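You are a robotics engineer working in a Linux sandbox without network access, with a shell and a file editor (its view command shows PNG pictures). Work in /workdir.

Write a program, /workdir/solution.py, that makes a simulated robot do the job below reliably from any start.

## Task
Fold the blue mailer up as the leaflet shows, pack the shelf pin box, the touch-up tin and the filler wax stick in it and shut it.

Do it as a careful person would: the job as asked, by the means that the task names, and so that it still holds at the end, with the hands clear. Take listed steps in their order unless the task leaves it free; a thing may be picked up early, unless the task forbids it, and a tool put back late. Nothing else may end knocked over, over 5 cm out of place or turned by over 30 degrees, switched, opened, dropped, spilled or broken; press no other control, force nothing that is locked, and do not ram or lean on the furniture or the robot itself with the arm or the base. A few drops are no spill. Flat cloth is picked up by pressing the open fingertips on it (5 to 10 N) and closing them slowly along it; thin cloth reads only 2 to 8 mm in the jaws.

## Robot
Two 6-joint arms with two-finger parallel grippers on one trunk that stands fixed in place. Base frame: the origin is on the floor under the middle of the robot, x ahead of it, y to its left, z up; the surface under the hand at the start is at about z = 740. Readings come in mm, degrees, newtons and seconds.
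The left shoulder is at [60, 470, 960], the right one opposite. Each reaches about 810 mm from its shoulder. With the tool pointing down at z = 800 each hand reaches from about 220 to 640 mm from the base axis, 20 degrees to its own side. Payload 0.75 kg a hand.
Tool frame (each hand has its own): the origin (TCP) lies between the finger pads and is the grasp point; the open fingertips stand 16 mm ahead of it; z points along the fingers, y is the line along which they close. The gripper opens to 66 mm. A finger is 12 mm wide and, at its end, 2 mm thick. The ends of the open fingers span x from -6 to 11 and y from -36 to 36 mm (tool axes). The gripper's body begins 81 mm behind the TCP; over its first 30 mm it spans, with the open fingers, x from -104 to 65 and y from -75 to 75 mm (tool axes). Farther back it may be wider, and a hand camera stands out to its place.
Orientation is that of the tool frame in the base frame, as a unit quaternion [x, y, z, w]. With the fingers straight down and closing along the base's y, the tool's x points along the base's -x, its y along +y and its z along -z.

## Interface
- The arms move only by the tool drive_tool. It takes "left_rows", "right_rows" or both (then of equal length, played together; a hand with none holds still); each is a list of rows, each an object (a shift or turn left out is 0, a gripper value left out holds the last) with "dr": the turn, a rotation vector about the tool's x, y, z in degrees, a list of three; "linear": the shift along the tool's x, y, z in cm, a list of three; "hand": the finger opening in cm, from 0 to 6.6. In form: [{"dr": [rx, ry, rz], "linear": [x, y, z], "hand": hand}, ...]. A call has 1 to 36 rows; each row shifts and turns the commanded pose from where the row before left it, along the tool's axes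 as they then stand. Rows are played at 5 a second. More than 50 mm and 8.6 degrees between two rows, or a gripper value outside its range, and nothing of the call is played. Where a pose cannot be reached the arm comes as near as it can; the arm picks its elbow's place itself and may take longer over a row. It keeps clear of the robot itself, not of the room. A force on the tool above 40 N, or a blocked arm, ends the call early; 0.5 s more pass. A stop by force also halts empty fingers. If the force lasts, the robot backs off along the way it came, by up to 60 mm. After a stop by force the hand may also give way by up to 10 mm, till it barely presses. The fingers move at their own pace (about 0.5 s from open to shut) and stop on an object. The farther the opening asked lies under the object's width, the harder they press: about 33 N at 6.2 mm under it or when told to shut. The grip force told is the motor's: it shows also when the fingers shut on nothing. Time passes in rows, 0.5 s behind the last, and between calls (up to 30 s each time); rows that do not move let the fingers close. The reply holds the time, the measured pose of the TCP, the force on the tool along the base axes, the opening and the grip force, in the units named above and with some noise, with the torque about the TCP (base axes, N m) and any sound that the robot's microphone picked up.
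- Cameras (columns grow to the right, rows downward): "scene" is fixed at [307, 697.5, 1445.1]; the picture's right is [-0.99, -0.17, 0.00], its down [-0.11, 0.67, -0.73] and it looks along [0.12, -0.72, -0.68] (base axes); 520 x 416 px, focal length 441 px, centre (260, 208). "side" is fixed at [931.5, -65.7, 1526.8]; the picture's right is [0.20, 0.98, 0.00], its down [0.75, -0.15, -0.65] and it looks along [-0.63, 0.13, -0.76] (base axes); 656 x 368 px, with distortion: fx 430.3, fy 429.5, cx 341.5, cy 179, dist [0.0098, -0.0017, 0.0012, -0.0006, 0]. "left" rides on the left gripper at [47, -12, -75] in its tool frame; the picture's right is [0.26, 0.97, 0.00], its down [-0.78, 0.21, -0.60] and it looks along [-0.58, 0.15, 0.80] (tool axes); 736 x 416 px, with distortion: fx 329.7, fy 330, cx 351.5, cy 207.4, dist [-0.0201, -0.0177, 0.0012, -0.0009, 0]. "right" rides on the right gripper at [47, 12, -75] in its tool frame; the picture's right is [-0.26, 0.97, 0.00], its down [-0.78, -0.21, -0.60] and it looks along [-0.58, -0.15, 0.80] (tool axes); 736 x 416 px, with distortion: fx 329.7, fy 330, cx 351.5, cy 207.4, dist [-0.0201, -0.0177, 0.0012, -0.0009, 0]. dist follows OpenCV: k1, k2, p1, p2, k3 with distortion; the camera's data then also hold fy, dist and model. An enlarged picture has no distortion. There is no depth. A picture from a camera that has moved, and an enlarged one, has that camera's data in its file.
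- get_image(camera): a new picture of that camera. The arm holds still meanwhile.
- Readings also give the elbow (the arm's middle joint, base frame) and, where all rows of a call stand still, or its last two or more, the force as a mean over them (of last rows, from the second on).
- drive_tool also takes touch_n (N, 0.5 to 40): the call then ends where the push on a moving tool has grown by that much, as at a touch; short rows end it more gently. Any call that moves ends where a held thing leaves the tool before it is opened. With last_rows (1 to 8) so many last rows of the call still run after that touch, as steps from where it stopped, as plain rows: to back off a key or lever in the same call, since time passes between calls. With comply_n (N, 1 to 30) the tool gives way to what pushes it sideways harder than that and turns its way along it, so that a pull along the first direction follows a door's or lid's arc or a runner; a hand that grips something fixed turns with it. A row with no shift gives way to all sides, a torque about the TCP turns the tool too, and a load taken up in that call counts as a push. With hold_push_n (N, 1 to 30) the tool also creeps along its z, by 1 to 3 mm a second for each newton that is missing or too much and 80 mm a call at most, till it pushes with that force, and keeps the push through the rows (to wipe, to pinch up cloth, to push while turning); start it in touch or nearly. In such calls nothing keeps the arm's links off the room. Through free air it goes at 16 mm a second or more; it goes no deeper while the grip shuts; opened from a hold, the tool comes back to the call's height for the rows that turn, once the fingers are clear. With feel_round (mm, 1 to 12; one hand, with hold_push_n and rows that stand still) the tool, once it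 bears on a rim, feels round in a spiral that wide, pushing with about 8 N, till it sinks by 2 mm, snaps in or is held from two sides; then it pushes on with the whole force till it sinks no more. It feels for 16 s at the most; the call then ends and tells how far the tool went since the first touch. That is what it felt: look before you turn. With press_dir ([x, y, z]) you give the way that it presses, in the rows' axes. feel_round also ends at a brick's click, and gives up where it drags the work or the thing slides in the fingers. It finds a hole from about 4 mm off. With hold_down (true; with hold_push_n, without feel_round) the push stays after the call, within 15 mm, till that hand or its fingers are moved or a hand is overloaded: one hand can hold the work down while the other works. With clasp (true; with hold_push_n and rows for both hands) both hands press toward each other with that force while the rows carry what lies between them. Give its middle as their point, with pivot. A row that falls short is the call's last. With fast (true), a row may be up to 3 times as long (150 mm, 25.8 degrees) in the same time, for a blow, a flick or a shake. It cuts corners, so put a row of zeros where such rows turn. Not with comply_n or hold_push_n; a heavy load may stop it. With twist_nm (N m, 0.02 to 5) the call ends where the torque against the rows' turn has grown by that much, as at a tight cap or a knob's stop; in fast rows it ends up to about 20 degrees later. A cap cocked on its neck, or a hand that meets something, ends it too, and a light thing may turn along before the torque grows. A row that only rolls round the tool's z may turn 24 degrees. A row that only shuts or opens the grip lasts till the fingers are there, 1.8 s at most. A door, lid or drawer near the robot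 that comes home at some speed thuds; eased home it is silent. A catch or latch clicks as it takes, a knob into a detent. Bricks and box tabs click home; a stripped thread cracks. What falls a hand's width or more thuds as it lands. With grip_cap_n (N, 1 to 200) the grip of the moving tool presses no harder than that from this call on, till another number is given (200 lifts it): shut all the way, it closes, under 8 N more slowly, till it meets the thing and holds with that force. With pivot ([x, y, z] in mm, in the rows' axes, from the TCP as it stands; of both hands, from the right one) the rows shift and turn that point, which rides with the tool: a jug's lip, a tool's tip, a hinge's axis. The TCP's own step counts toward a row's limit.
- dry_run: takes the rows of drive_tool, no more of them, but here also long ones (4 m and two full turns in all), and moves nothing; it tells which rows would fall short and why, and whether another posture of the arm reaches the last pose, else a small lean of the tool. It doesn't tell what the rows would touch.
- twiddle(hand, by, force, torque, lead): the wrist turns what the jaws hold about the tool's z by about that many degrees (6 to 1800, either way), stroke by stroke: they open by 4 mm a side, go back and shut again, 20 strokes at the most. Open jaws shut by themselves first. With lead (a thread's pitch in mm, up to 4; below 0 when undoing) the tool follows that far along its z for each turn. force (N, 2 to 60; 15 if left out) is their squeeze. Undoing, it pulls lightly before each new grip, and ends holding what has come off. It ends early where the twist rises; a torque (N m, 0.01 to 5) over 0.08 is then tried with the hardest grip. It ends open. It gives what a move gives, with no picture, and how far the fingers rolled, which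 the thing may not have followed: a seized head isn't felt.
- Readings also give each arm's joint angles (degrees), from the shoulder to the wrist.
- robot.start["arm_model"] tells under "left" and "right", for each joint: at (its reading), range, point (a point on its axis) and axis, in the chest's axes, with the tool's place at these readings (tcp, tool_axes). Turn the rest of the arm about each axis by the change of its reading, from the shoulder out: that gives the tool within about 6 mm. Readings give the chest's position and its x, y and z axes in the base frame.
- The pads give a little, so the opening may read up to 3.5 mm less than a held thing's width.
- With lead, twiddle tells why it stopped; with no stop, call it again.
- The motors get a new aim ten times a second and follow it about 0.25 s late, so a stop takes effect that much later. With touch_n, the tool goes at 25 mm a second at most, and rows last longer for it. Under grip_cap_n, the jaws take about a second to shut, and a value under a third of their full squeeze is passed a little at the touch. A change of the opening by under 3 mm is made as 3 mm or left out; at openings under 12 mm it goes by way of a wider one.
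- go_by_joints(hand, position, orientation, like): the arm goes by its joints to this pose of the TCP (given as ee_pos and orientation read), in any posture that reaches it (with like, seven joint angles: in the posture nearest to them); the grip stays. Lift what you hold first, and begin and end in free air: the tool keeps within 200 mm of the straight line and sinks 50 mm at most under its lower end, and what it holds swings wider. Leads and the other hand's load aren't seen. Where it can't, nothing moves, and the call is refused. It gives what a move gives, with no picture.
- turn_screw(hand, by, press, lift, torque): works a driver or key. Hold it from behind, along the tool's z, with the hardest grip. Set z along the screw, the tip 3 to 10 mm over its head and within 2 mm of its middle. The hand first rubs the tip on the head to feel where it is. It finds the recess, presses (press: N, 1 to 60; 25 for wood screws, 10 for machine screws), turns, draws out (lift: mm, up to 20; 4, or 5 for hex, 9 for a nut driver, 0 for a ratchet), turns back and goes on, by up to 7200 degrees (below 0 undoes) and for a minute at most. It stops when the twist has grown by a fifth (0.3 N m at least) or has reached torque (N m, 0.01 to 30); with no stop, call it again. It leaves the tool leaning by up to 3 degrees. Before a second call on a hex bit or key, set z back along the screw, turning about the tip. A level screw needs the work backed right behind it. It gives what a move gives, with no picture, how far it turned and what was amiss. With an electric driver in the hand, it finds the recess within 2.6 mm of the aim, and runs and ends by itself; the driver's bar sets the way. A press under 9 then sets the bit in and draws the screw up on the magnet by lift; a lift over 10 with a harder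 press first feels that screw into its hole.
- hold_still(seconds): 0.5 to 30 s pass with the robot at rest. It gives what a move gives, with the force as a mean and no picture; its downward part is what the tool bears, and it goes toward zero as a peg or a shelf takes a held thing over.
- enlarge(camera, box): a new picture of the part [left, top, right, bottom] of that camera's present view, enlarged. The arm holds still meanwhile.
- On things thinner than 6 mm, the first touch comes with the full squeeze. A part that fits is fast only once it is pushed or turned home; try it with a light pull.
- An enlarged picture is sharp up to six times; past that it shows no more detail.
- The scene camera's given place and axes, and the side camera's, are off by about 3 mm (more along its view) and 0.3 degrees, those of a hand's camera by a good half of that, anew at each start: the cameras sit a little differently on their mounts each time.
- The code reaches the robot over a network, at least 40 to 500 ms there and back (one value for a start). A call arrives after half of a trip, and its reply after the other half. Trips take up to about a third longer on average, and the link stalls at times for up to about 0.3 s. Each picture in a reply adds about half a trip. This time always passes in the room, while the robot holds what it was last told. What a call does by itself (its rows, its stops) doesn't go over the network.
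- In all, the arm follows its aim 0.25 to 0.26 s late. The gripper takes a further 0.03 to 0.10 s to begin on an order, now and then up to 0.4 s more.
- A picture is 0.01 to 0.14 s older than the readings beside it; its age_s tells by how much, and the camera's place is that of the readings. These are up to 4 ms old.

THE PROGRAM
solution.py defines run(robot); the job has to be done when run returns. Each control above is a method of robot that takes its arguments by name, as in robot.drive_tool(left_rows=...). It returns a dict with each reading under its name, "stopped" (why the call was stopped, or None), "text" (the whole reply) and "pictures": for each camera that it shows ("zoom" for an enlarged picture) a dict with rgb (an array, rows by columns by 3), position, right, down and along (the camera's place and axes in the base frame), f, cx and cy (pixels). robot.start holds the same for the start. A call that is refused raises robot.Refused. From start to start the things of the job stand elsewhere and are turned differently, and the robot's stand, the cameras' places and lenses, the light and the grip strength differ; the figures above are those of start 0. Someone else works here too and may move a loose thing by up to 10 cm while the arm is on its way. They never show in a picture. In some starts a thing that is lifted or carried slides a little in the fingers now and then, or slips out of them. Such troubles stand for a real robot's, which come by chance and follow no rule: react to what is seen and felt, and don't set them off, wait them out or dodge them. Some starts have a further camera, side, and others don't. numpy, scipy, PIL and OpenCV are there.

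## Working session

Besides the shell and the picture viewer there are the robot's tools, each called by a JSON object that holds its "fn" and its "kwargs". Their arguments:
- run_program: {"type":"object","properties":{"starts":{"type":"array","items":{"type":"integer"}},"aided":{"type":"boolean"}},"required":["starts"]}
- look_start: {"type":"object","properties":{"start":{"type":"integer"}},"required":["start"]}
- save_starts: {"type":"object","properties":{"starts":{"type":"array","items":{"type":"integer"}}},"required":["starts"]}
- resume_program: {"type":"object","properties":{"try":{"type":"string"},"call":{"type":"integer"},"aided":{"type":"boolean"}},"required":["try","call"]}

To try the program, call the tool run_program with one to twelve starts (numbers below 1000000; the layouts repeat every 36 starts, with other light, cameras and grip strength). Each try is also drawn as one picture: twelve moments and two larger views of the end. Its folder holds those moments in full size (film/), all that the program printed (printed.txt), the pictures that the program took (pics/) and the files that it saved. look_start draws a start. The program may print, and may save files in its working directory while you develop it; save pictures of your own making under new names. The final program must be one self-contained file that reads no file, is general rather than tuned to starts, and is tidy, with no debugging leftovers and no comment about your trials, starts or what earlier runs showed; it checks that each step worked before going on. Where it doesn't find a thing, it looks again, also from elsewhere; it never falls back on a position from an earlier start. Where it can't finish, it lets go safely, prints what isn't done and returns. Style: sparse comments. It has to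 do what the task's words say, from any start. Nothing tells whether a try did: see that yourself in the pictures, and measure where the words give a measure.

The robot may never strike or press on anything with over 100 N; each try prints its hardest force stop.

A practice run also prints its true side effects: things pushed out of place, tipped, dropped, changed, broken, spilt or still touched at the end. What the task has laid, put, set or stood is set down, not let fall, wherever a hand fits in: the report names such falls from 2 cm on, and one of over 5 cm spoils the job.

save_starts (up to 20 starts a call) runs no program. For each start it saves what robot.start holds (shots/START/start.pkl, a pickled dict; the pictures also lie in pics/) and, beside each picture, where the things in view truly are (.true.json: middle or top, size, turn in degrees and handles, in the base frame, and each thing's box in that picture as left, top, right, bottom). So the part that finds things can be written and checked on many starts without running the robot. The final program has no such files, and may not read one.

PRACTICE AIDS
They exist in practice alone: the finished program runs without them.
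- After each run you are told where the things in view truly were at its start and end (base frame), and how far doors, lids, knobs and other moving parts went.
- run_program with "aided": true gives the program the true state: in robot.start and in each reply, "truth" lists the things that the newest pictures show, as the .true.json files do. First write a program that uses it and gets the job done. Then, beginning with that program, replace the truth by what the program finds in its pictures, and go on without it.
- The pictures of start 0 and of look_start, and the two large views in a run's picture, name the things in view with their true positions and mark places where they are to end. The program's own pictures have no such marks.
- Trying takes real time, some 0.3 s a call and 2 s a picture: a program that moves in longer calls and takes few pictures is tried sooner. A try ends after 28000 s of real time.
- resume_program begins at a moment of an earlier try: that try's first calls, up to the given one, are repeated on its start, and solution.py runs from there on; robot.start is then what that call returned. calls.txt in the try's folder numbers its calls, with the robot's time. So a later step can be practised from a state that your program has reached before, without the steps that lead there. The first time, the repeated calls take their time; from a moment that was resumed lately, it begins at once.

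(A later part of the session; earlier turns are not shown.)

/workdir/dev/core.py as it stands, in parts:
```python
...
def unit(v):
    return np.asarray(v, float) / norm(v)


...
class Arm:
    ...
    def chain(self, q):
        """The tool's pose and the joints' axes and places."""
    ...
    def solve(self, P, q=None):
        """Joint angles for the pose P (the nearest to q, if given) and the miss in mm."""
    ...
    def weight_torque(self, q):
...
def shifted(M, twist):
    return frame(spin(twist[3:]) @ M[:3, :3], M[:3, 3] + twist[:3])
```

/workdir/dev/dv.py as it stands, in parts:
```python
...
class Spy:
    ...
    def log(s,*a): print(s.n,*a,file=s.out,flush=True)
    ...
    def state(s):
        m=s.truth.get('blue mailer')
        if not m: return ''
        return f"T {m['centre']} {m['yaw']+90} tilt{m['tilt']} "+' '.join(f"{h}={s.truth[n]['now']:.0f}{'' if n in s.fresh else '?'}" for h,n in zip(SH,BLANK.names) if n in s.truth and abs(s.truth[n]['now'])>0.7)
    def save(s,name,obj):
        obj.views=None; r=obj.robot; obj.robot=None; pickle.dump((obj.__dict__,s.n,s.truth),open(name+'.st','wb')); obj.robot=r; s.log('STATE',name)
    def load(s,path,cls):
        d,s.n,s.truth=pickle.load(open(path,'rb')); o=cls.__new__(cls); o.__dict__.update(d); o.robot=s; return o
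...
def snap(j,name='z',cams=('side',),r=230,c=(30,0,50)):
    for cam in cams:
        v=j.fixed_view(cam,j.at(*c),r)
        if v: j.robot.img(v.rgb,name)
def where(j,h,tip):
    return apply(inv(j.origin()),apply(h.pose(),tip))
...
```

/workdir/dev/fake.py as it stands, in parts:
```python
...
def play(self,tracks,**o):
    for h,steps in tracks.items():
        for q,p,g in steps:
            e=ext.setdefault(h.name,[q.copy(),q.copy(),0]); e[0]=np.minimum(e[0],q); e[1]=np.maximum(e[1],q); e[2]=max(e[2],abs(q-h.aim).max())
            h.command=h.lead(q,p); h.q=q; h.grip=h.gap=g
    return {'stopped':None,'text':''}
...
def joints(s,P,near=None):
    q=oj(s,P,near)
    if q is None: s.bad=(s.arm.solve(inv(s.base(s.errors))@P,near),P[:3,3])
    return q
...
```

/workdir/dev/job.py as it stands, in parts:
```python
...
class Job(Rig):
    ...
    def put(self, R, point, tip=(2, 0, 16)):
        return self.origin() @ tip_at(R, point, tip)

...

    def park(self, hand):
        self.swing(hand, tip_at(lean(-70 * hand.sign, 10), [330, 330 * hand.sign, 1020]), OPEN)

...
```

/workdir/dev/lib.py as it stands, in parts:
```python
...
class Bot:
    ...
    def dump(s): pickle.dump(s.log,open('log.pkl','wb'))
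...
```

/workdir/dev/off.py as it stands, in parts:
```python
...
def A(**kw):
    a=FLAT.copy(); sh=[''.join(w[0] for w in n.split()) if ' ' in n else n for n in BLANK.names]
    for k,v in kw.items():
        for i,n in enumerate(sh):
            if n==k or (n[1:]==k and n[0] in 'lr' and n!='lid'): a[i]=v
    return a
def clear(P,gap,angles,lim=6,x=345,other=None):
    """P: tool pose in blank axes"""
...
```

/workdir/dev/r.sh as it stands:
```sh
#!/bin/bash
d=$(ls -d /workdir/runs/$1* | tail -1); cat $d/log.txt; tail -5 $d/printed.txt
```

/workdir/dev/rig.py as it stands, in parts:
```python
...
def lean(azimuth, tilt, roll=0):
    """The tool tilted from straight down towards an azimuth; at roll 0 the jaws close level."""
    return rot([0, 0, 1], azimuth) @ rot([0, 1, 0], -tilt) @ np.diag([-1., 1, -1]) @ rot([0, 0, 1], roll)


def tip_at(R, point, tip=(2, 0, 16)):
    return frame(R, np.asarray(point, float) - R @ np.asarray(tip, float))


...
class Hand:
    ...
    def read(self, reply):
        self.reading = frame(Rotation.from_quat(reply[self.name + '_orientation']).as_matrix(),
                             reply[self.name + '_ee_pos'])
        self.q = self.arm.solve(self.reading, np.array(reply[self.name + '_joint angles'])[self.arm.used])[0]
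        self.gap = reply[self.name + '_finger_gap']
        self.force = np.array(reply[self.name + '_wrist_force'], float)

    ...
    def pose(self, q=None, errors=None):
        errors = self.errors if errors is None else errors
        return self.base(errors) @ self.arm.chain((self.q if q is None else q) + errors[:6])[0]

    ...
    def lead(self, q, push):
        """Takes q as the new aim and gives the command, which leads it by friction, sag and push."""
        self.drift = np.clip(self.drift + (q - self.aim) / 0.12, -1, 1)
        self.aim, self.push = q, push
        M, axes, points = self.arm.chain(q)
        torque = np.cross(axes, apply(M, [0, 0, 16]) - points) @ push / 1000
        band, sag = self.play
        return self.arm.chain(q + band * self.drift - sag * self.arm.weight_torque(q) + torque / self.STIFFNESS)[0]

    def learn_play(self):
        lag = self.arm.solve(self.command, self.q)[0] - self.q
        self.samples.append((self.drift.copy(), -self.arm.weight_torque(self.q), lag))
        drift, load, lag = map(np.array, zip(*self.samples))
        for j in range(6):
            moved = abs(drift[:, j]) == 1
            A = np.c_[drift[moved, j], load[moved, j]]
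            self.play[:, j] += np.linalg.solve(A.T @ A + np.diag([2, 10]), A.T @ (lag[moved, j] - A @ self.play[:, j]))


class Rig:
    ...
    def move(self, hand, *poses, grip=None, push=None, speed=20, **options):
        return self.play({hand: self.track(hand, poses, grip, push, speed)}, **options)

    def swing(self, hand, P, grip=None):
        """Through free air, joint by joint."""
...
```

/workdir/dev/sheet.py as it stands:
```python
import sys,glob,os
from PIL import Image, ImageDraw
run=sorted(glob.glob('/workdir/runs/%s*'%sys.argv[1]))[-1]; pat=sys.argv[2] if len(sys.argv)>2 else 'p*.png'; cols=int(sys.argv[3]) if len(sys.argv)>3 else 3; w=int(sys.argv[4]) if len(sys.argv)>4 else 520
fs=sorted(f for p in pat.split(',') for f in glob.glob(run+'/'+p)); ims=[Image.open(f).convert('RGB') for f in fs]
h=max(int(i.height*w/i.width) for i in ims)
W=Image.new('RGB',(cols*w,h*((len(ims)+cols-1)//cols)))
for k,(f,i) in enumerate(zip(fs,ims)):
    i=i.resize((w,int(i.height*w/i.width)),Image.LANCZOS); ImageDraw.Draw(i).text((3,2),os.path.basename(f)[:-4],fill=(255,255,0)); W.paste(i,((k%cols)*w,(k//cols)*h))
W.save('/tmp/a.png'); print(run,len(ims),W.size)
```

{"fn": "resume_program", "kwargs": {"try": "009_start2", "call": 59, "aided": true}}

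```text
start 2: the program ran to its end; ended at 208 s after 29 calls; force stops 0; side effects: sp box right side is still touched; picture: runs/015_start2/film.png
truly, at the start (base frame, mm): blue mailer middle [355.0, 51.0, 741.0], turned -98.0 degrees; shelf pin box middle [428.0, 408.0, 749.0], turned -58.0 degrees; blue mailer inside top [359.0, 51.0, 743.0], turned -98.0 degrees; touch-up tin middle [602.0, 251.0, 749.0], turned -122.0 degrees; filler wax stick middle [445.0, -258.0, 748.0], turned -22.0 degrees; blue mailer right outer wall middle [338.0, -71.0, 741.0], turned to -0.0 degrees (shut 90.0, open 0.0); blue mailer right wall top middle [333.0, -105.0, 741.0], turned to 0.0 degrees (shut 90.0, open 0.0); blue mailer right back ear middle [421.0, -73.0, 741.0], turned to 0.0 degrees (shut 90.0, open 0.0); blue mailer right front ear middle [257.0, -50.0, 741.0], turned to -0.0 degrees (shut 90.0, open 0.0); blue mailer right inner wall middle [328.0, -138.0, 741.0], turned to 0.0 degrees (shut 90.0, open 0.0); blue mailer left inner wall middle [381.0, 241.0, 741.0], turned to 0.0 degrees (shut 90.0, open 0.0); blue mailer back wall middle [439.0, 40.0, 741.0], turned to -0.0 degrees (shut 90.0, open 0.0); blue mailer left wall top middle [376.0, 208.0, 741.0], turned to 0.0 degrees (shut 90.0, open 0.0); blue mailer front wall middle [271.0, 63.0, 741.0], turned to 0.0 degrees (shut 90.0, open 0.0); blue mailer right lid wing middle [506.0, -75.0, 741.0], turned to 0.0 degrees (shut 90.0, open 0.0); blue mailer left outer wall middle [372.0, 174.0, 741.0], turned to -0.0 degrees (shut 90.0, open 0.0)
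truly, at the end (base frame, mm): blue mailer middle [348.0, 1.0, 742.0], turned -93.0 degrees; shelf pin box middle [428.0, 408.0, 749.0], turned -58.0 degrees; blue mailer inside top [352.0, 1.0, 743.0], turned -93.0 degrees; touch-up tin middle [602.0, 251.0, 749.0], turned -122.0 degrees; filler wax stick middle [445.0, -258.0, 748.0], turned -22.0 degrees; blue mailer right outer wall middle [341.0, -123.0, 741.0], turned to -0.0 degrees (shut 90.0, open 0.0); blue mailer right wall top middle [339.0, -157.0, 741.0], turned to 0.0 degrees (shut 90.0, open 0.0); blue mailer right front ear middle [259.0, -108.0, 742.0], turned to 0.0 degrees (shut 90.0, open 0.0); blue mailer right inner wall middle [338.0, -190.0, 742.0], turned to -0.0 degrees (shut 90.0, open 0.0); blue mailer right back ear middle [425.0, -117.0, 742.0], turned to 0.0 degrees (shut 90.0, open 0.0); blue mailer front wall middle [264.0, 6.0, 742.0], turned to 0.0 degrees (shut 90.0, open 0.0); blue mailer back wall middle [433.0, -4.0, 742.0], turned to -0.0 degrees (shut 90.0, open 0.0); blue mailer left back ear middle [438.0, 110.0, 742.0], turned to 0.0 degrees (shut 90.0, open 0.0); blue mailer left outer wall middle [355.0, 125.0, 742.0], turned to 0.0 degrees (shut 90.0, open 0.0); blue mailer left wall top middle [357.0, 159.0, 742.0], turned to -0.0 degrees (shut 90.0, open 0.0); blue mailer right lid wing middle [510.0, -113.0, 742.0], turned to 0.0 degrees (shut 90.0, open 0.0)
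truly, parts that move: blue mailer right outer wall turns from 90 (shut) to 0 (open) degrees: -0 at the start, -0 to -0 on the way, -0 at the end; blue mailer right wall top turns from 90 (shut) to 0 (open) degrees: 0 at the start, 0 to 0 on the way, 0 at the end; blue mailer right back ear turns from 90 (shut) to 0 (open) degrees: 0 at the start, 0 to 0 on the way, 0 at the end; blue mailer right front ear turns from 90 (shut) to 0 (open) degrees: -0 at the start, -0 to -0 on the way, 0 at the end; blue mailer right inner wall turns from 90 (shut) to 0 (open) degrees: 0 at the start, 0 to 0 on the way, -0 at the end; blue mailer left inner wall turns from 90 (shut) to 0 (open) degrees: 0 at the start, 0 to 0 on the way, -0 at the end; blue mailer back wall turns from 90 (shut) to 0 (open) degrees: -0 at the start, -0 to -0 on the way, -0 at the end; blue mailer left wall top turns from 90 (shut) to 0 (open) degrees: 0 at the start, 0 to 0 on the way, -0 at the end
```

```bash
cd /workdir; dev/r.sh 015; python3 dev/sheet.py 015 'p*.png' 3 500
```

```text
65 down tip [212.8  95.2  -0.9] F [-8.1  5.2  3.7] T [351.0, 5.0, 741.0] -3.0 tilt0 
66 push tip [208.7  95.5  -0.8] F [17.9 -4.2 -2.9] T [351.0, 5.0, 741.0] -3.0 tilt0 
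67 STATE edge
68 4 tip [202.2  91.3  10.1] F [-1.5 -0.1 -4.1] T [351.0, 5.0, 741.0] -3.0 tilt0 
69 9 tip [198.   89.7  31. ] F [-2.1  0.2 -3.6] T [351.0, 5.0, 741.0] -3.0 tilt0 
70 15 tip [188.9  91.9  49.3] F [ 5.3 -2.4 -3.9] T [351.0, 5.0, 741.0] -3.0 tilt0 
71 22 tip [175.1  92.2  71.7] F [13.7 -5.3 -3.6] T [351.0, 5.0, 741.0] -3.0 tilt0 
73 32 tip [160.6  94.5  91.9] F [12.4 -5.3 -2.5] T [351.0, 5.0, 741.0] -3.0 tilt0 
74 45 tip [135.3  94.5 112.2] F [ 9.6 -4.4 -3. ] T [351.0, 5.0, 741.0] -3.0 tilt0 
75 60 tip [103.   94.  130.6] F [ 8.1 -4.  -1.7] T [351.0, 5.0, 741.0] -3.0 tilt0 
76 75 tip [ 67.7  94.6 139.1] F [ 8.8 -2.7 -3.2] T [351.0, 5.0, 741.0] -3.0 tilt0 
78 back tip [144.2  95.8 107.2] F [-9.7  3.8  2.4] T [351.0, 5.0, 741.0] -3.0 tilt0 
78 STATE half
81 60 tip [101.6  87.9 126.5] F [ 9.1 -3.8 -3.2] T [348.0, 1.0, 742.0] -3.0 tilt0 
82 80 tip [ 55.5  88.4 137. ] F [ 7.5 -4.2 -3.6] T [348.0, 1.0, 742.0] -3.0 tilt0 
83 100 tip [  7.6  87.7 128.4] F [ 6.6 -4.3 -3.4] T [348.0, 1.0, 742.0] -3.0 tilt0 
84 112 tip [-18.5  87.6 118. ] F [ 6.3 -2.7 -4. ] T [348.0, 1.0, 742.0] -3.0 tilt0 
85 120 tip [-33.6  87.1 107.4] F [ 2.6 -0.7  2.9] T [348.0, 1.0, 742.0] -3.0 tilt0 
87 off tip [ 77.7  88.  135.6] F [-6.7  3.1  2.4] T [348.0, 1.0, 742.0] -3.0 tilt0 
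88 STATE over
/workdir/runs/015_start2 6 (1500, 568)
```

View /tmp/a.png

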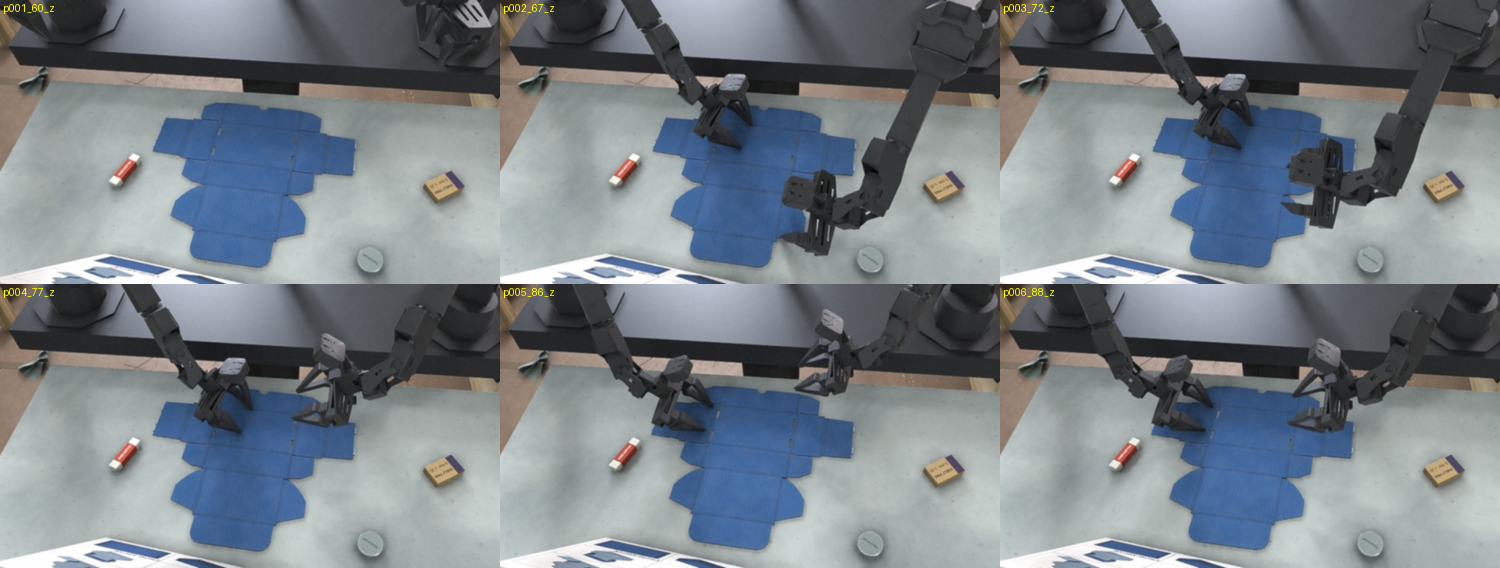

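```bash
cd /workdir; python3 - <<'E'
s=open('dev/job.py').read()
s=s.replace('''    def park(self, hand):''','''    def press(self, hand, R, u, v, force=18):
        corner = (8, 0, 16)
        self.move(hand, self.put(R, [u, v, 12], corner), speed=15)
        self.move(hand, self.put(R, [u, v, 3], corner), self.put(R, [u, v, 2.5], corner),
                  push=[[0, 0, 0], [0, 0, -force]], speed=4)

    def ease(self, hand, rise=15):
        P = hand.pose(hand.aim)
        self.move(hand, P, shifted(P, vec(0, 0, 4, 0, 0, 0)), shifted(P, vec(0, 0, rise, 0, 0, 0)), speed=8)

    def park(self, hand):''')
open('dev/job.py','w').write(s)
E
cat > solution.py <<'E'
import sys; sys.path.insert(0,'/workdir/dev')
from dv import *
from job import *
def run(robot):
    spy=Spy(robot); j=spy.load('/workdir/runs/009_start2/drag.st',Job)
    j.box=vec(351.6,7.3,740,-3.4)
    L,Rr=j.left,j.right; P=j.put
    snap(j,r=300)
    H=lean(70,30); c=(8,0,16); j.swing(Rr,P(H,[165,-35,90],c)); j.press(Rr,H,165,-35)
    R=lean(-90,50,90); tip=(2,-33,16)
    def sh(t): spy.log(t,'tip',where(j,L,tip),'F',L.force,spy.state())
    def lid(th,b,v=84):
        t,l=np.radians([th,th+min(0.55*th,14)]); return [54+61*np.cos(t)+b*np.cos(l),v,61*np.sin(t)+b*np.sin(l)]
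    j.swing(L,P(R,[178,150,90],tip))
    j.move(L,P(R,[178,139,14],tip)); j.move(L,P(R,[178,139,1.5],tip),P(R,[178,139,1.5],tip),push=[[0,0,0],[0,0,-2]],speed=4); sh('down')
    j.move(L,P(R,[178,134,1.5],tip),push=[0,-7,-1],speed=2); sh('push')
    j.move(L,P(R,[178,133,12],tip),push=[0,-6,0],speed=4); sh('lift')
    j.move(L,P(R,[178,128,20],tip),push=[0,-3,0],speed=4); sh('lift')
    j.move(L,P(lean(-90,57,90),[178,110,10],tip),P(lean(-90,57,90),[178,92,4],tip),speed=6); sh('under'); snap(j,r=300)
    j.ease(Rr); H=lean(70,25); j.move(Rr,P(H,[-15,-25,20],c)); j.press(Rr,H,-15,-25); sh('hop')
    spy.save('under',j)
    for th in (10,25,40,55,70):
        j.move(L,P(lean(-90,57,90+th*1.15),lid(th,63),tip),speed=8); sh(th)
    snap(j,r=300)
    j.move(L,P(lean(-90,57,140),lid(35,63),tip),speed=10); sh('back')
    spy.save('half',j)
    H2=lean(90,50)
    j.ease(Rr); j.move(Rr,P(H2,[-10,-115,20],c),speed=12); j.press(Rr,H2,-10,-115)
    for th in (60,80,100,112,120):
        j.move(L,P(lean(-90,57,min(90+th*1.15,190)),lid(th,63,78),tip),speed=8); sh(th)
    snap(j,r=300)
    j.move(L,*[P(lean(-90,57,180),lid(th,63,78),tip) for th in (100,85,70)],speed=10); sh('off')
    snap(j,r=300); spy.save('over',j)
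E
python3 dev/fake.py; python3 - <<'E'
import sys; sys.path.insert(0,'/workdir/dev')
from off import *
tip=(2,-33,16)
def lid(th,b,v=84):
    t,l=np.radians([th,th+min(0.55*th,14)]); return [54+61*np.cos(t)+b*np.cos(l),v,61*np.sin(t)+b*np.sin(l)]
print(clear(tip_at(lean(-90,57,90),[178,92,4],tip),66,A(lw=28),other=(tip_at(lean(70,30),[165,-35,3],(8,0,16)),66)))
for th in (25,70,100,120):
    H=tip_at(lean(70,25),[-15,-25,3],(8,0,16)) if th<80 else tip_at(lean(90,50),[-10,-115,3],(8,0,16))
    a=A(back=th,lid=14,lw=10)
    print(th,clear(tip_at(lean(-90,57,min(90+th*1.15,190)),lid(th,63,78),tip),66,a,other=(H,66)),'|',clear(H,66,a))
E
```

```text
right [  22.  -12.   68.   11.   12. -156.] [ 57.  53. 125. 116.  73. -18.] step 26.5
left [ 20. -13.  67.  10.  45. -41.] [ 37.  59. 127. 102.  77. 168.] step 7.0
f-/table 2; f-/left wing 0
25 f-/lid -2; f-/left wing -10 | f+/table 3; f+/floor 0; f+/front 4; f-/table 3; f-/floor 0
70 f-/lid -2; f-/left wing -2 | f+/table 3; f+/floor 0; f+/front 4; f-/table 3; f-/floor 0
100 f-/lid -2; f-/left wing -2 | f+/table 3; f+/right outer 0; f-/table 3; f-/right back ear 1; f-/right outer 0; block/right wing 1
120 f-/lid -2; f-/left wing -2 | f+/table 3; f+/right outer 0; f-/table 3; f-/right back ear -7; f-/right outer 0
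```

```bash
cd /workdir; sed -i 's/H=lean(70,25); j.move/H=lean(95,35); j.move/; s/H2=lean(90,50)/H2=lean(90,54)/; s/j.move(Rr,P(H2,\[-10,-115,20\],c),speed=12); j.press(Rr,H2,-10,-115)/j.move(Rr,P(H2,[-25,-120,20],c),speed=12,grip=40); j.press(Rr,H2,-25,-120)/' solution.py; python3 dev/fake.py
```

```text
right [  22.  -12.   68.   11.   24. -164.] [ 50.  53. 129. 123.  73. -39.] step 10.5
left [ 20. -13.  67.  10.  45. -41.] [ 37.  59. 127. 102.  77. 168.] step 7.0
```

{"fn": "resume_program", "kwargs": {"try": "009_start2", "call": 59, "aided": true}}

```text
start 2: the program ran to its end; ended at 224 s after 36 calls; force stops 0; side effects: sp box right side is still touched; picture: runs/016_start2/film.png
truly, at the start (base frame, mm): blue mailer middle [355.0, 51.0, 741.0], turned -98.0 degrees; shelf pin box middle [428.0, 408.0, 749.0], turned -58.0 degrees; blue mailer inside top [359.0, 51.0, 743.0], turned -98.0 degrees; touch-up tin middle [602.0, 251.0, 749.0], turned -122.0 degrees; filler wax stick middle [445.0, -258.0, 748.0], turned -22.0 degrees; blue mailer right outer wall middle [338.0, -71.0, 741.0], turned to -0.0 degrees (shut 90.0, open 0.0); blue mailer right wall top middle [333.0, -105.0, 741.0], turned to 0.0 degrees (shut 90.0, open 0.0); blue mailer right back ear middle [421.0, -73.0, 741.0], turned to 0.0 degrees (shut 90.0, open 0.0); blue mailer right front ear middle [257.0, -50.0, 741.0], turned to -0.0 degrees (shut 90.0, open 0.0); blue mailer right inner wall middle [328.0, -138.0, 741.0], turned to 0.0 degrees (shut 90.0, open 0.0); blue mailer left inner wall middle [381.0, 241.0, 741.0], turned to 0.0 degrees (shut 90.0, open 0.0); blue mailer back wall middle [439.0, 40.0, 741.0], turned to -0.0 degrees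 (shut 90.0, open 0.0); blue mailer left wall top middle [376.0, 208.0, 741.0], turned to 0.0 degrees (shut 90.0, open 0.0); blue mailer front wall middle [271.0, 63.0, 741.0], turned to 0.0 degrees (shut 90.0, open 0.0); blue mailer right lid wing middle [506.0, -75.0, 741.0], turned to 0.0 degrees (shut 90.0, open 0.0); blue mailer left outer wall middle [372.0, 174.0, 741.0], turned to -0.0 degrees (shut 90.0, open 0.0)
truly, at the end (base frame, mm): blue mailer middle [352.0, 7.0, 741.0], turned -93.0 degrees; shelf pin box middle [428.0, 408.0, 749.0], turned -58.0 degrees; blue mailer inside top [356.0, 6.0, 743.0], turned -93.0 degrees; touch-up tin middle [602.0, 251.0, 749.0], turned -122.0 degrees; filler wax stick middle [445.0, -258.0, 748.0], turned -22.0 degrees; blue mailer right outer wall middle [344.0, -117.0, 741.0], turned to -0.0 degrees (shut 90.0, open 0.0); blue mailer right wall top middle [342.0, -151.0, 741.0], turned to 0.2 degrees (shut 90.0, open 0.0); blue mailer right front ear middle [262.0, -102.0, 742.0], turned to 0.0 degrees (shut 90.0, open 0.0); blue mailer right inner wall middle [340.0, -184.0, 742.0], turned to -0.0 degrees (shut 90.0, open 0.0); blue mailer right back ear middle [428.0, -112.0, 742.0], turned to 0.0 degrees (shut 90.0, open 0.0); blue mailer left back ear middle [441.0, 115.0, 742.0], turned to 0.0 degrees (shut 90.0, open 0.0); blue mailer left outer wall middle [359.0, 130.0, 742.0], turned to 0.0 degrees (shut 90.0, open 0.0); blue mailer front wall middle [268.0, 12.0, 742.0], turned to 0.0 degrees (shut 90.0, open 0.0); blue mailer left wall top middle [361.0, 164.0, 742.0], turned to -0.0 degrees (shut 90.0, open 0.0); blue mailer back wall middle [436.0, 2.0, 742.0], turned to -0.0 degrees (shut 90.0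, open 0.0); blue mailer left inner wall middle [363.0, 197.0, 742.0], turned to -0.0 degrees (shut 90.0, open 0.0)
truly, parts that move: blue mailer right outer wall turns from 90 (shut) to 0 (open) degrees: -0 at the start, -0 to -0 on the way, -0 at the end; blue mailer right wall top turns from 90 (shut) to 0 (open) degrees: 0 at the start, 0 to 0.2 on the way, 0.2 at the end; blue mailer right back ear turns from 90 (shut) to 0 (open) degrees: 0 at the start, 0 to 0 on the way, 0 at the end; blue mailer right front ear turns from 90 (shut) to 0 (open) degrees: -0 at the start, -0 to -0 on the way, 0 at the end; blue mailer right inner wall turns from 90 (shut) to 0 (open) degrees: 0 at the start, 0 to 0 on the way, -0 at the end; blue mailer left inner wall turns from 90 (shut) to 0 (open) degrees: 0 at the start, 0 to 0 on the way, -0 at the end; blue mailer back wall turns from 90 (shut) to 0 (open) degrees: -0 at the start, -0 to -0 on the way, -0 at the end; blue mailer left wall top turns from 90 (shut) to 0 (open) degrees: 0 at the start, 0 to 0 on the way, -0 at the end
```

```bash
cd /workdir; dev/r.sh 016; python3 dev/sheet.py 016 'p*.png' 3 500
```

```text
67 down tip [178.5 138.5   3.2] F [-5.   1.7  2.7] T [351.0, 5.0, 742.0] -3.0 tilt0 
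68 push tip [171.5 121.7   3.9] F [-6.7  3.1  2.6] T [351.0, 5.0, 742.0] -3.0 tilt0 
69 lift tip [170.1 121.9  11.3] F [ 9.8 -3.8 -5.5] T [351.0, 5.0, 742.0] -3.0 tilt0 
70 lift tip [172.9 121.4  18.2] F [-1.3  0.9 -3.9] T [351.0, 5.0, 742.0] -3.0 tilt0 
71 under tip [178.   92.2   6.9] F [-8.9  4.2  4.5] T [351.0, 5.0, 742.0] -3.0 tilt0 
76 hop tip [179.6  90.9   7.5] F [-6.4  3.4  3.7] T [351.0, 6.0, 741.0] -3.0 tilt0 
76 STATE under
77 10 tip [173.2  84.6  25.1] F [10.5 -5.1 -4.6] T [351.0, 6.0, 741.0] -3.0 tilt0 
78 25 tip [157.   84.6  62.8] F [ 9.2 -4.9 -3.8] T [351.0, 6.0, 741.0] -3.0 tilt0 
79 40 tip [136.7  84.5  87.3] F [ 8.6 -4.2 -3.5] T [351.0, 6.0, 741.0] -3.0 tilt0 
80 55 tip [110.8  84.4 106.9] F [ 8.5 -3.3 -4. ] T [351.0, 6.0, 741.0] -3.0 tilt0 
81 70 tip [ 81.   84.6 117.9] F [ 7.6 -3.9 -3.7] T [351.0, 6.0, 741.0] -3.0 tilt0 
83 back tip [144.4  84.5  85.2] F [-8.5  2.6  1.7] T [351.0, 6.0, 741.0] -3.0 tilt0 
83 STATE half
88 60 tip [100.9  79.2 110.9] F [ 8.7 -3.8 -3.1] T [352.0, 7.0, 741.0] -3.0 tilt0 
89 80 tip [ 59.9  79.2 121.1] F [ 7.6 -3.6 -4.2] T [352.0, 7.0, 741.0] -3.0 tilt0 
90 100 tip [ 16.9  79.3 117. ] F [ 6.6 -3.5 -4.7] T [352.0, 7.0, 741.0] -3.0 tilt0 
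91 112 tip [ -6.9  79.3 106.9] F [ 5.8 -3.9 -5.2] T [352.0, 7.0, 741.0] -3.0 tilt0 
92 120 tip [-20.9  79.1  98.4] F [ 3.  -0.5  2.7] T [352.0, 7.0, 741.0] -3.0 tilt0 
94 off tip [ 79.7  79.4 121.4] F [-7.7  2.6  1.1] T [352.0, 7.0, 741.0] -3.0 tilt0 
95 STATE over
/workdir/runs/016_start2 5 (1500, 568)
```

View /tmp/a.png

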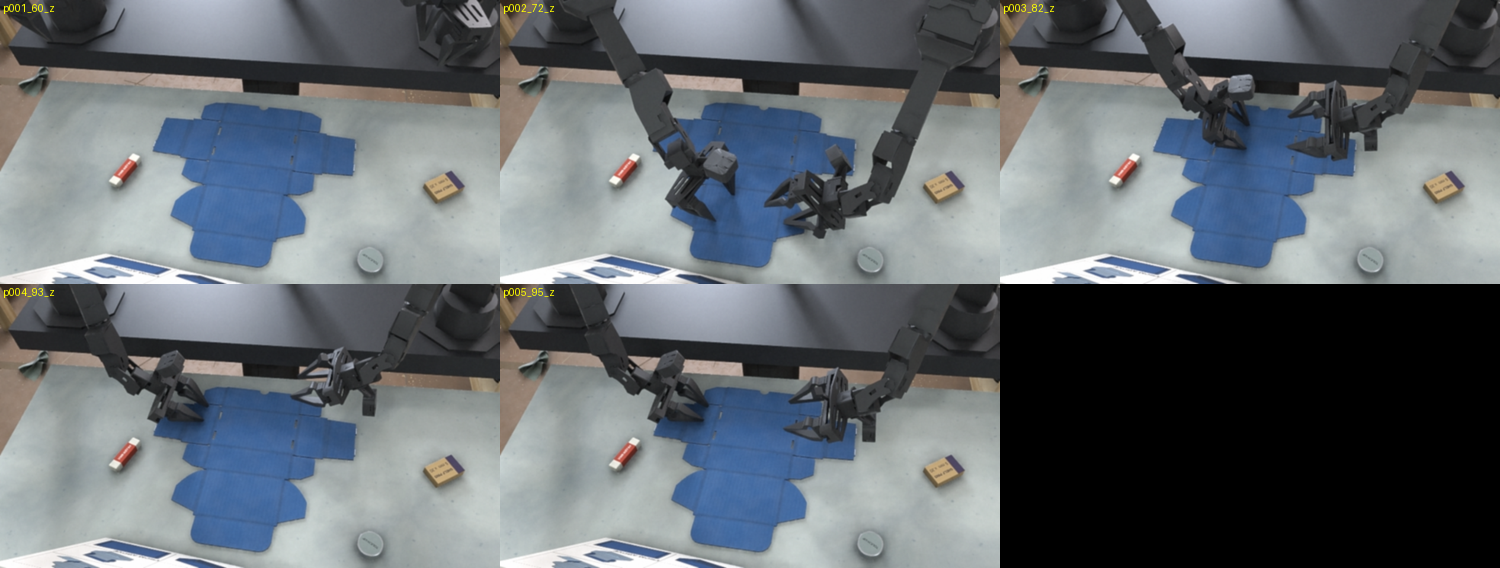

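```bash
cd /workdir; cp solution.py dev/exp_w2.py; cat > solution.py <<'E'
import sys; sys.path.insert(0,'/workdir/dev')
from dv import *
from job import *
def run(robot):
    spy=Spy(robot); j=spy.load('/workdir/runs/009_start2/drag.st',Job)
    rs=np.random.RandomState(1); D=[]
    for h in (j.left,j.right):
        s=h.sign
        for k in range(9):
            while 1:
                R=lean(-s*rs.uniform(60,110),rs.uniform(0,55),s*rs.uniform(-90,40)); p=vec(rs.uniform(310,520),s*rs.uniform(20,170),rs.uniform(830,880))
                q=h.joints(tip_at(R,p))
                if q is not None and 25<q[4] and q[1]<56 and abs(q[3:]).max()<150: break
            j.swing(h,tip_at(R,p))
            for i in range(4):
                if i:
                    d=unit(rs.randn(3))*rs.uniform(6,20); d[2]=-abs(d[2]) if i==1 else d[2]; p=p+d
                    j.move(h,tip_at(R,p),speed=rs.choice([4,8,15]))
                D.append((h.name,h.q.copy(),h.aim.copy(),h.arm.solve(h.command,h.q)[0],h.drift.copy(),h.arm.weight_torque(h.q),h.force.copy(),h.pose()[:3,3]-h.pose(h.aim)[:3,3]))
        j.move(h,tip_at(R,p+[0,0,80])); j.park(h)
    pickle.dump(D,open('fr.pkl','wb'))
E
python3 dev/fake.py
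```

```text
FAIL Stuck('the right hand does not reach')
   solution.py 20 j.move(h,tip_at(R,p+[0,0,80])); j.park(h)
((array([ 42.9,  62.8,  16. ,   0.7, 110.1, -18.9]), np.float64(65.11315008762891)), array([491. , -66.9, 951. ]))
left [  22.  -15.   78.    5.   25. -150.] [ 47.  39. 125.  98.  78.  11.] step 7.0
right [  21.  -11.   29.    4.   31. -127.] [ 54.  59. 114.  84.  90.  13.] step 6.9
```

{"fn": "resume_program", "kwargs": {"try": "009_start2", "call": 59}}

```text
start 2: the program crashed; ended at 268 s after 74 calls; force stops 0; side effects: none; picture: runs/017_start2/film.png
truly, at the start (base frame, mm): blue mailer middle [355.0, 51.0, 741.0], turned -98.0 degrees; shelf pin box middle [428.0, 408.0, 749.0], turned -58.0 degrees; blue mailer inside top [359.0, 51.0, 743.0], turned -98.0 degrees; touch-up tin middle [602.0, 251.0, 749.0], turned -122.0 degrees; filler wax stick middle [445.0, -258.0, 748.0], turned -22.0 degrees; blue mailer right outer wall middle [338.0, -71.0, 741.0], turned to -0.0 degrees (shut 90.0, open 0.0); blue mailer right wall top middle [333.0, -105.0, 741.0], turned to 0.0 degrees (shut 90.0, open 0.0); blue mailer right back ear middle [421.0, -73.0, 741.0], turned to 0.0 degrees (shut 90.0, open 0.0); blue mailer right front ear middle [257.0, -50.0, 741.0], turned to -0.0 degrees (shut 90.0, open 0.0); blue mailer right inner wall middle [328.0, -138.0, 741.0], turned to 0.0 degrees (shut 90.0, open 0.0); blue mailer left inner wall middle [381.0, 241.0, 741.0], turned to 0.0 degrees (shut 90.0, open 0.0); blue mailer back wall middle [439.0, 40.0, 741.0], turned to -0.0 degrees (shut 90.0, open 0.0); blue mailer left wall top middle [376.0, 208.0, 741.0], turned to 0.0 degrees (shut 90.0, open 0.0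); blue mailer front wall middle [271.0, 63.0, 741.0], turned to 0.0 degrees (shut 90.0, open 0.0); blue mailer right lid wing middle [506.0, -75.0, 741.0], turned to 0.0 degrees (shut 90.0, open 0.0); blue mailer left outer wall middle [372.0, 174.0, 741.0], turned to -0.0 degrees (shut 90.0, open 0.0)
truly, at the end (base frame, mm): blue mailer middle [351.0, 5.0, 742.0], turned -93.0 degrees; shelf pin box middle [428.0, 408.0, 749.0], turned -58.0 degrees; blue mailer inside top [355.0, 5.0, 743.0], turned -93.0 degrees; touch-up tin middle [602.0, 251.0, 749.0], turned -122.0 degrees; filler wax stick middle [445.0, -258.0, 748.0], turned -22.0 degrees; blue mailer right lid wing middle [512.0, -109.0, 742.0], turned to 0.0 degrees (shut 90.0, open 0.0); blue mailer lid middle [518.0, -5.0, 742.0], turned to 0.0 degrees (shut 90.0, open 0.0); blue mailer right back ear middle [427.0, -114.0, 742.0], turned to 0.0 degrees (shut 90.0, open 0.0); blue mailer back wall middle [435.0, 0.0, 742.0], turned to -0.0 degrees (shut 90.0, open 0.0); blue mailer tuck flap middle [597.0, -10.0, 741.0], turned to 0.0 degrees (shut 90.0, open 0.0); blue mailer right outer wall middle [343.0, -119.0, 742.0], turned to 0.0 degrees (shut 90.0, open 0.0); blue mailer right wall top middle [341.0, -153.0, 742.0], turned to 0.0 degrees (shut 90.0, open 0.0); blue mailer left lid wing middle [524.0, 99.0, 742.0], turned to 0.0 degrees (shut 90.0, open 0.0); blue mailer right inner wall middle [339.0, -186.0, 742.0], turned to 0.0 degrees (shut 90.0, open 0.0); blue mailer left back ear middle [440.0, 113.0, 742.0], turned to 0.0 degrees (shut 90.0, open 0.0); mailer leaflet middle [750.0, -45.0, 873.0], turned -97.0 degrees
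truly, parts that move: blue mailer right outer wall turns from 90 (shut) to 0 (open) degrees: -0 at the start, -0 to -0 on the way, 0 at the end; blue mailer right wall top turns from 90 (shut) to 0 (open) degrees: 0 at the start, 0 to 0 on the way, 0 at the end; blue mailer right back ear turns from 90 (shut) to 0 (open) degrees: 0 at the start, 0 to 0 on the way, 0 at the end; blue mailer right front ear turns from 90 (shut) to 0 (open) degrees: -0 at the start, -0 to -0 on the way, 0 at the end; blue mailer right inner wall turns from 90 (shut) to 0 (open) degrees: 0 at the start, 0 to 0 on the way, 0 at the end; blue mailer left inner wall turns from 90 (shut) to 0 (open) degrees: 0 at the start, 0 to 0 on the way, 0 at the end; blue mailer back wall turns from 90 (shut) to 0 (open) degrees: -0 at the start, -0 to -0 on the way, -0 at the end; blue mailer left wall top turns from 90 (shut) to 0 (open) degrees: 0 at the start, 0 to 0 on the way, 0 at the end
Traceback (most recent call last):
  File "solution.py", line 20, in run
    j.move(h,tip_at(R,p+[0,0,80])); j.park(h)
    ~~~~~~^^^^^^^^^^^^^^^^^^^^^^^^
  File "/workdir/dev/rig.py", line 175, in move
    return self.play({hand: self.track(hand, poses, grip, push, speed)}, **options)
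                            ~~~~~~~~~~^^^^^^^^^^^^^^^^^^^^^^^^^^^^^^^^
  File "/workdir/dev/rig.py", line 169, in track
    raise Stuck('the %s hand does not reach' % hand.name)
rig.Stuck: the right hand does not reach
```

```bash
cd /workdir; python3 - <<'E'
import pickle,glob,numpy as np
np.set_printoptions(precision=3,suppress=True,linewidth=200)
D=pickle.load(open(glob.glob('runs/017*/fr.pkl')[0],'rb'))
for name in ('left','right'):
    q,aim,cmd,dr,G,F,e=[np.array(x) for x in list(zip(*[d for d in D if d[0]==name]))[1:]]
    print(name,'pos err rms',np.sqrt((e**2).mean(0)),'mean',e.mean(0),'joint err',(q-aim).std(0))
    for j in range(6):
        m=abs(dr[:,j])==1; lag=(cmd-q)[m,j]; d=dr[m,j]; g=G[m,j]
        out=[]
        for A in (np.c_[d,-g],np.c_[d,-g,d*abs(g)],np.c_[d,-g,d*abs(g),np.ones(len(g))]):
            x=np.linalg.lstsq(A,lag,rcond=None)[0]; out+=[x,round((A@x-lag).std(),3)]
        print(j+1,m.sum(),'G',g.min().round(1),g.max().round(1),*out)
E
```

```text
Traceback (most recent call last):
  File "<stdin>", line 3, in <module>
IndexError: list index out of range
```

```bash
cd /workdir; sed -i 's/j.move(h,tip_at(R,p+\[0,0,80\])); j.park(h)/j.park(h)/' solution.py; python3 dev/fake.py
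```

```text
left [  22.  -15.   78.    5.   25. -150.] [ 47.  39. 125.  98.  78.  11.] step 7.0
right [  21.  -16.   29.    4.   31. -127.] [ 54.  59. 114.  84.  90.  13.] step 7.0
```

{"fn": "resume_program", "kwargs": {"try": "009_start2", "call": 59}}

```text
start 2: the program ran to its end; ended at 270 s after 74 calls; force stops 0; side effects: none; picture: runs/018_start2/film.png
truly, at the start (base frame, mm): blue mailer middle [355.0, 51.0, 741.0], turned -98.0 degrees; shelf pin box middle [428.0, 408.0, 749.0], turned -58.0 degrees; blue mailer inside top [359.0, 51.0, 743.0], turned -98.0 degrees; touch-up tin middle [602.0, 251.0, 749.0], turned -122.0 degrees; filler wax stick middle [445.0, -258.0, 748.0], turned -22.0 degrees; blue mailer right outer wall middle [338.0, -71.0, 741.0], turned to -0.0 degrees (shut 90.0, open 0.0); blue mailer right wall top middle [333.0, -105.0, 741.0], turned to 0.0 degrees (shut 90.0, open 0.0); blue mailer right back ear middle [421.0, -73.0, 741.0], turned to 0.0 degrees (shut 90.0, open 0.0); blue mailer right front ear middle [257.0, -50.0, 741.0], turned to -0.0 degrees (shut 90.0, open 0.0); blue mailer right inner wall middle [328.0, -138.0, 741.0], turned to 0.0 degrees (shut 90.0, open 0.0); blue mailer left inner wall middle [381.0, 241.0, 741.0], turned to 0.0 degrees (shut 90.0, open 0.0); blue mailer back wall middle [439.0, 40.0, 741.0], turned to -0.0 degrees (shut 90.0, open 0.0); blue mailer left wall top middle [376.0, 208.0, 741.0], turned to 0.0 degrees (shut 90.0, open 0.0); blue mailer front wall middle [271.0, 63.0, 741.0], turned to 0.0 degrees (shut 90.0, open 0.0); blue mailer right lid wing middle [506.0, -75.0, 741.0], turned to 0.0 degrees (shut 90.0, open 0.0); blue mailer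 left outer wall middle [372.0, 174.0, 741.0], turned to -0.0 degrees (shut 90.0, open 0.0)
truly, at the end (base frame, mm): blue mailer middle [351.0, 5.0, 742.0], turned -93.0 degrees; shelf pin box middle [428.0, 408.0, 749.0], turned -58.0 degrees; blue mailer inside top [355.0, 5.0, 743.0], turned -93.0 degrees; touch-up tin middle [602.0, 251.0, 749.0], turned -122.0 degrees; filler wax stick middle [445.0, -258.0, 748.0], turned -22.0 degrees; blue mailer right inner wall middle [339.0, -186.0, 742.0], turned to 0.0 degrees (shut 90.0, open 0.0); blue mailer left inner wall middle [362.0, 196.0, 742.0], turned to 0.0 degrees (shut 90.0, open 0.0); blue mailer left wall top middle [360.0, 162.0, 742.0], turned to 0.0 degrees (shut 90.0, open 0.0); blue mailer right wall top middle [341.0, -153.0, 742.0], turned to 0.0 degrees (shut 90.0, open 0.0); blue mailer left outer wall middle [358.0, 129.0, 742.0], turned to 0.0 degrees (shut 90.0, open 0.0); blue mailer right outer wall middle [343.0, -119.0, 742.0], turned to 0.0 degrees (shut 90.0, open 0.0); blue mailer left front ear middle [274.0, 123.0, 742.0], turned to 0.0 degrees (shut 90.0, open 0.0); blue mailer right front ear middle [261.0, -104.0, 742.0], turned to 0.0 degrees (shut 90.0, open 0.0); blue mailer right back ear middle [427.0, -114.0, 742.0], turned to 0.0 degrees (shut 90.0, open 0.0); blue mailer left back ear middle [440.0, 113.0, 742.0], turned to 0.0 degrees (shut 90.0, open 0.0); blue mailer right lid wing middle [512.0, -109.0, 742.0], turned to 0.0 degrees (shut 90.0, open 0.0)
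truly, parts that move: blue mailer right outer wall turns from 90 (shut) to 0 (open) degrees: -0 at the start, -0 to -0 on the way, 0 at the end; blue mailer right wall top turns from 90 (shut) to 0 (open) degrees: 0 at the start, 0 to 0 on the way, 0 at the end; blue mailer right back ear turns from 90 (shut) to 0 (open) degrees: 0 at the start, 0 to 0 on the way, 0 at the end; blue mailer right front ear turns from 90 (shut) to 0 (open) degrees: -0 at the start, -0 to -0 on the way, 0 at the end; blue mailer right inner wall turns from 90 (shut) to 0 (open) degrees: 0 at the start, 0 to 0 on the way, 0 at the end; blue mailer left inner wall turns from 90 (shut) to 0 (open) degrees: 0 at the start, 0 to 0 on the way, 0 at the end; blue mailer back wall turns from 90 (shut) to 0 (open) degrees: -0 at the start, -0 to -0 on the way, -0 at the end; blue mailer left wall top turns from 90 (shut) to 0 (open) degrees: 0 at the start, 0 to 0 on the way, 0 at the end
```

```bash
cd /workdir; cat > dev/fr.py <<'E'
import pickle,glob,sys,numpy as np
np.set_printoptions(precision=3,suppress=True,linewidth=200)
D=pickle.load(open(glob.glob('runs/%s*/fr.pkl'%sys.argv[1])[0],'rb'))
for name in ('left','right'):
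    q,aim,cmd,dr,G,F,e=[np.array(x) for x in list(zip(*[d for d in D if d[0]==name]))[1:]]
    print(name,'pos err rms',np.sqrt((e**2).mean(0)),'mean',e.mean(0),'joint err',(q-aim).std(0))
    for j in range(6):
        m=abs(dr[:,j])==1; lag=(cmd-q)[m,j]; d=dr[m,j]; g=G[m,j]
        out=[]
        for A in (np.c_[d,-g],np.c_[d,-g,d*abs(g)],np.c_[d,-g,d*abs(g),np.ones(len(g))]):
            x=np.linalg.lstsq(A,lag,rcond=None)[0]; out+=[x,round((A@x-lag).std(),3)]
        print(j+1,m.sum(),'G',g.min().round(1),g.max().round(1),*out)
E
python3 dev/fr.py 018
```

```text
left pos err rms [0.602 0.316 1.718] mean [-0.394  0.102  0.762] joint err [0.074 0.185 0.133 0.366 0.148 0.398]
1 35 G 0.0 0.0 [0.178 0.   ] 0.071 [0.178 0.    0.   ] 0.071 [ 0.194  0.     0.    -0.079] 0.07
2 34 G 5.9 9.0 [1.143 0.149] 0.113 [0.441 0.153 0.092] 0.084 [0.447 0.195 0.093 0.325] 0.076
3 36 G 3.1 4.2 [0.519 0.098] 0.131 [ 0.524  0.098 -0.001] 0.131 [ 0.565  0.011 -0.009 -0.322] 0.129
4 33 G -0.6 -0.1 [0.106 1.102] 0.376 [0.013 1.095 0.269] 0.375 [ 0.071 -0.027  0.125  0.441] 0.348
5 34 G -0.5 0.3 [0.239 0.567] 0.132 [ 0.257  0.54  -0.091] 0.132 [ 0.276  0.537 -0.101  0.049] 0.131
6 35 G -0.1 0.1 [0.284 1.305] 0.432 [0.274 1.294 0.161] 0.432 [ 0.38  -3.901 -2.403 -0.5  ] 0.353
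right pos err rms [0.677 0.679 1.528] mean [-0.172 -0.126 -0.977] joint err [0.092 0.255 0.313 0.262 0.3   0.318]
1 33 G 0.0 0.0 [0.15 0.  ] 0.092 [0.15 0.   0.  ] 0.092 [ 0.154  0.     0.    -0.029] 0.092
2 35 G 7.0 10.5 [1.226 0.179] 0.219 [-0.109  0.179  0.165] 0.136 [-0.107  0.126  0.165 -0.437] 0.124
3 35 G 3.1 4.3 [0.52  0.074] 0.295 [-0.204  0.069  0.194] 0.284 [-0.233  0.018  0.203 -0.194] 0.283
4 31 G -0.5 -0.1 [0.158 0.569] 0.271 [-0.041  0.479  0.698] 0.255 [-0.002  0.168  0.61   0.113] 0.252
5 35 G -0.4 0.4 [0.314 0.402] 0.249 [ 0.576  0.372 -1.021] 0.237 [ 0.55   0.385 -0.893  0.072] 0.236
6 35 G -0.0 0.1 [0.217 0.162] 0.286 [ 0.161 -0.109  1.728] 0.283 [ 0.186 -1.716  1.282 -0.122] 0.276
```

```bash
cd /workdir; python3 - <<'E'
s=open('dev/rig.py').read()
s=s.replace('''        band, sag = self.play
        return self.arm.chain(q + band * self.drift - sag * self.arm.weight_torque(q) + torque / self.STIFFNESS)[0]
''','''        drag, load = self.resistance(q)
        return self.arm.chain(q + self.play[0] * drag + self.play[1] * load + torque / self.STIFFNESS)[0]

    def resistance(self, q):
        load = -self.arm.weight_torque(q)
        return self.drift * np.r_[1, 0.25 + 0.1 * abs(load[1]), 1, 1, 1, 1], load
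''')
s=s.replace("self.samples.append((self.drift.copy(), -self.arm.weight_torque(self.q), lag))\n        drift, load, lag = map(np.array, zip(*self.samples))",
"self.samples.append((abs(self.drift) == 1, *self.resistance(self.q), lag))\n        moved, drag, load, lag = map(np.array, zip(*self.samples))")
s=s.replace('''            moved = abs(drift[:, j]) == 1
            A = np.c_[drift[moved, j], load[moved, j]]
            self.play[:, j] += np.linalg.solve(A.T @ A + np.diag([2, 10]), A.T @ (lag[moved, j] - A @ self.play[:, j]))''','''            A, b = np.c_[drag[:, j], load[:, j]][moved[:, j]], lag[moved[:, j], j]
            self.play[:, j] += np.linalg.solve(A.T @ A + np.diag([2, 10]), A.T @ (b - A @ self.play[:, j]))''')
open('dev/rig.py','w').write(s)
s=open('dev/exp_w2.py').read()
s=s.replace("j.move(L,P(R,[178,139,1.5],tip),P(R,[178,139,1.5],tip),push=[[0,0,0],[0,0,-2]],speed=4)","j.move(L,P(R,[178,138,0],tip),P(R,[178,138,0],tip),push=[[0,0,0],[0,0,-4]],speed=4)")
s=s.replace("j.move(L,P(R,[178,134,1.5],tip),push=[0,-7,-1],speed=2)","j.move(L,P(R,[178,134,0],tip),push=[0,-6,-2],speed=2)")
open('solution.py','w').write(s)
E
python3 dev/fake.py
```

```text
right [  22.  -12.   68.   11.   24. -164.] [ 50.  53. 129. 123.  73. -39.] step 10.5
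left [ 20. -13.  67.  10.  45. -41.] [ 37.  59. 127. 102.  77. 168.] step 7.0
```

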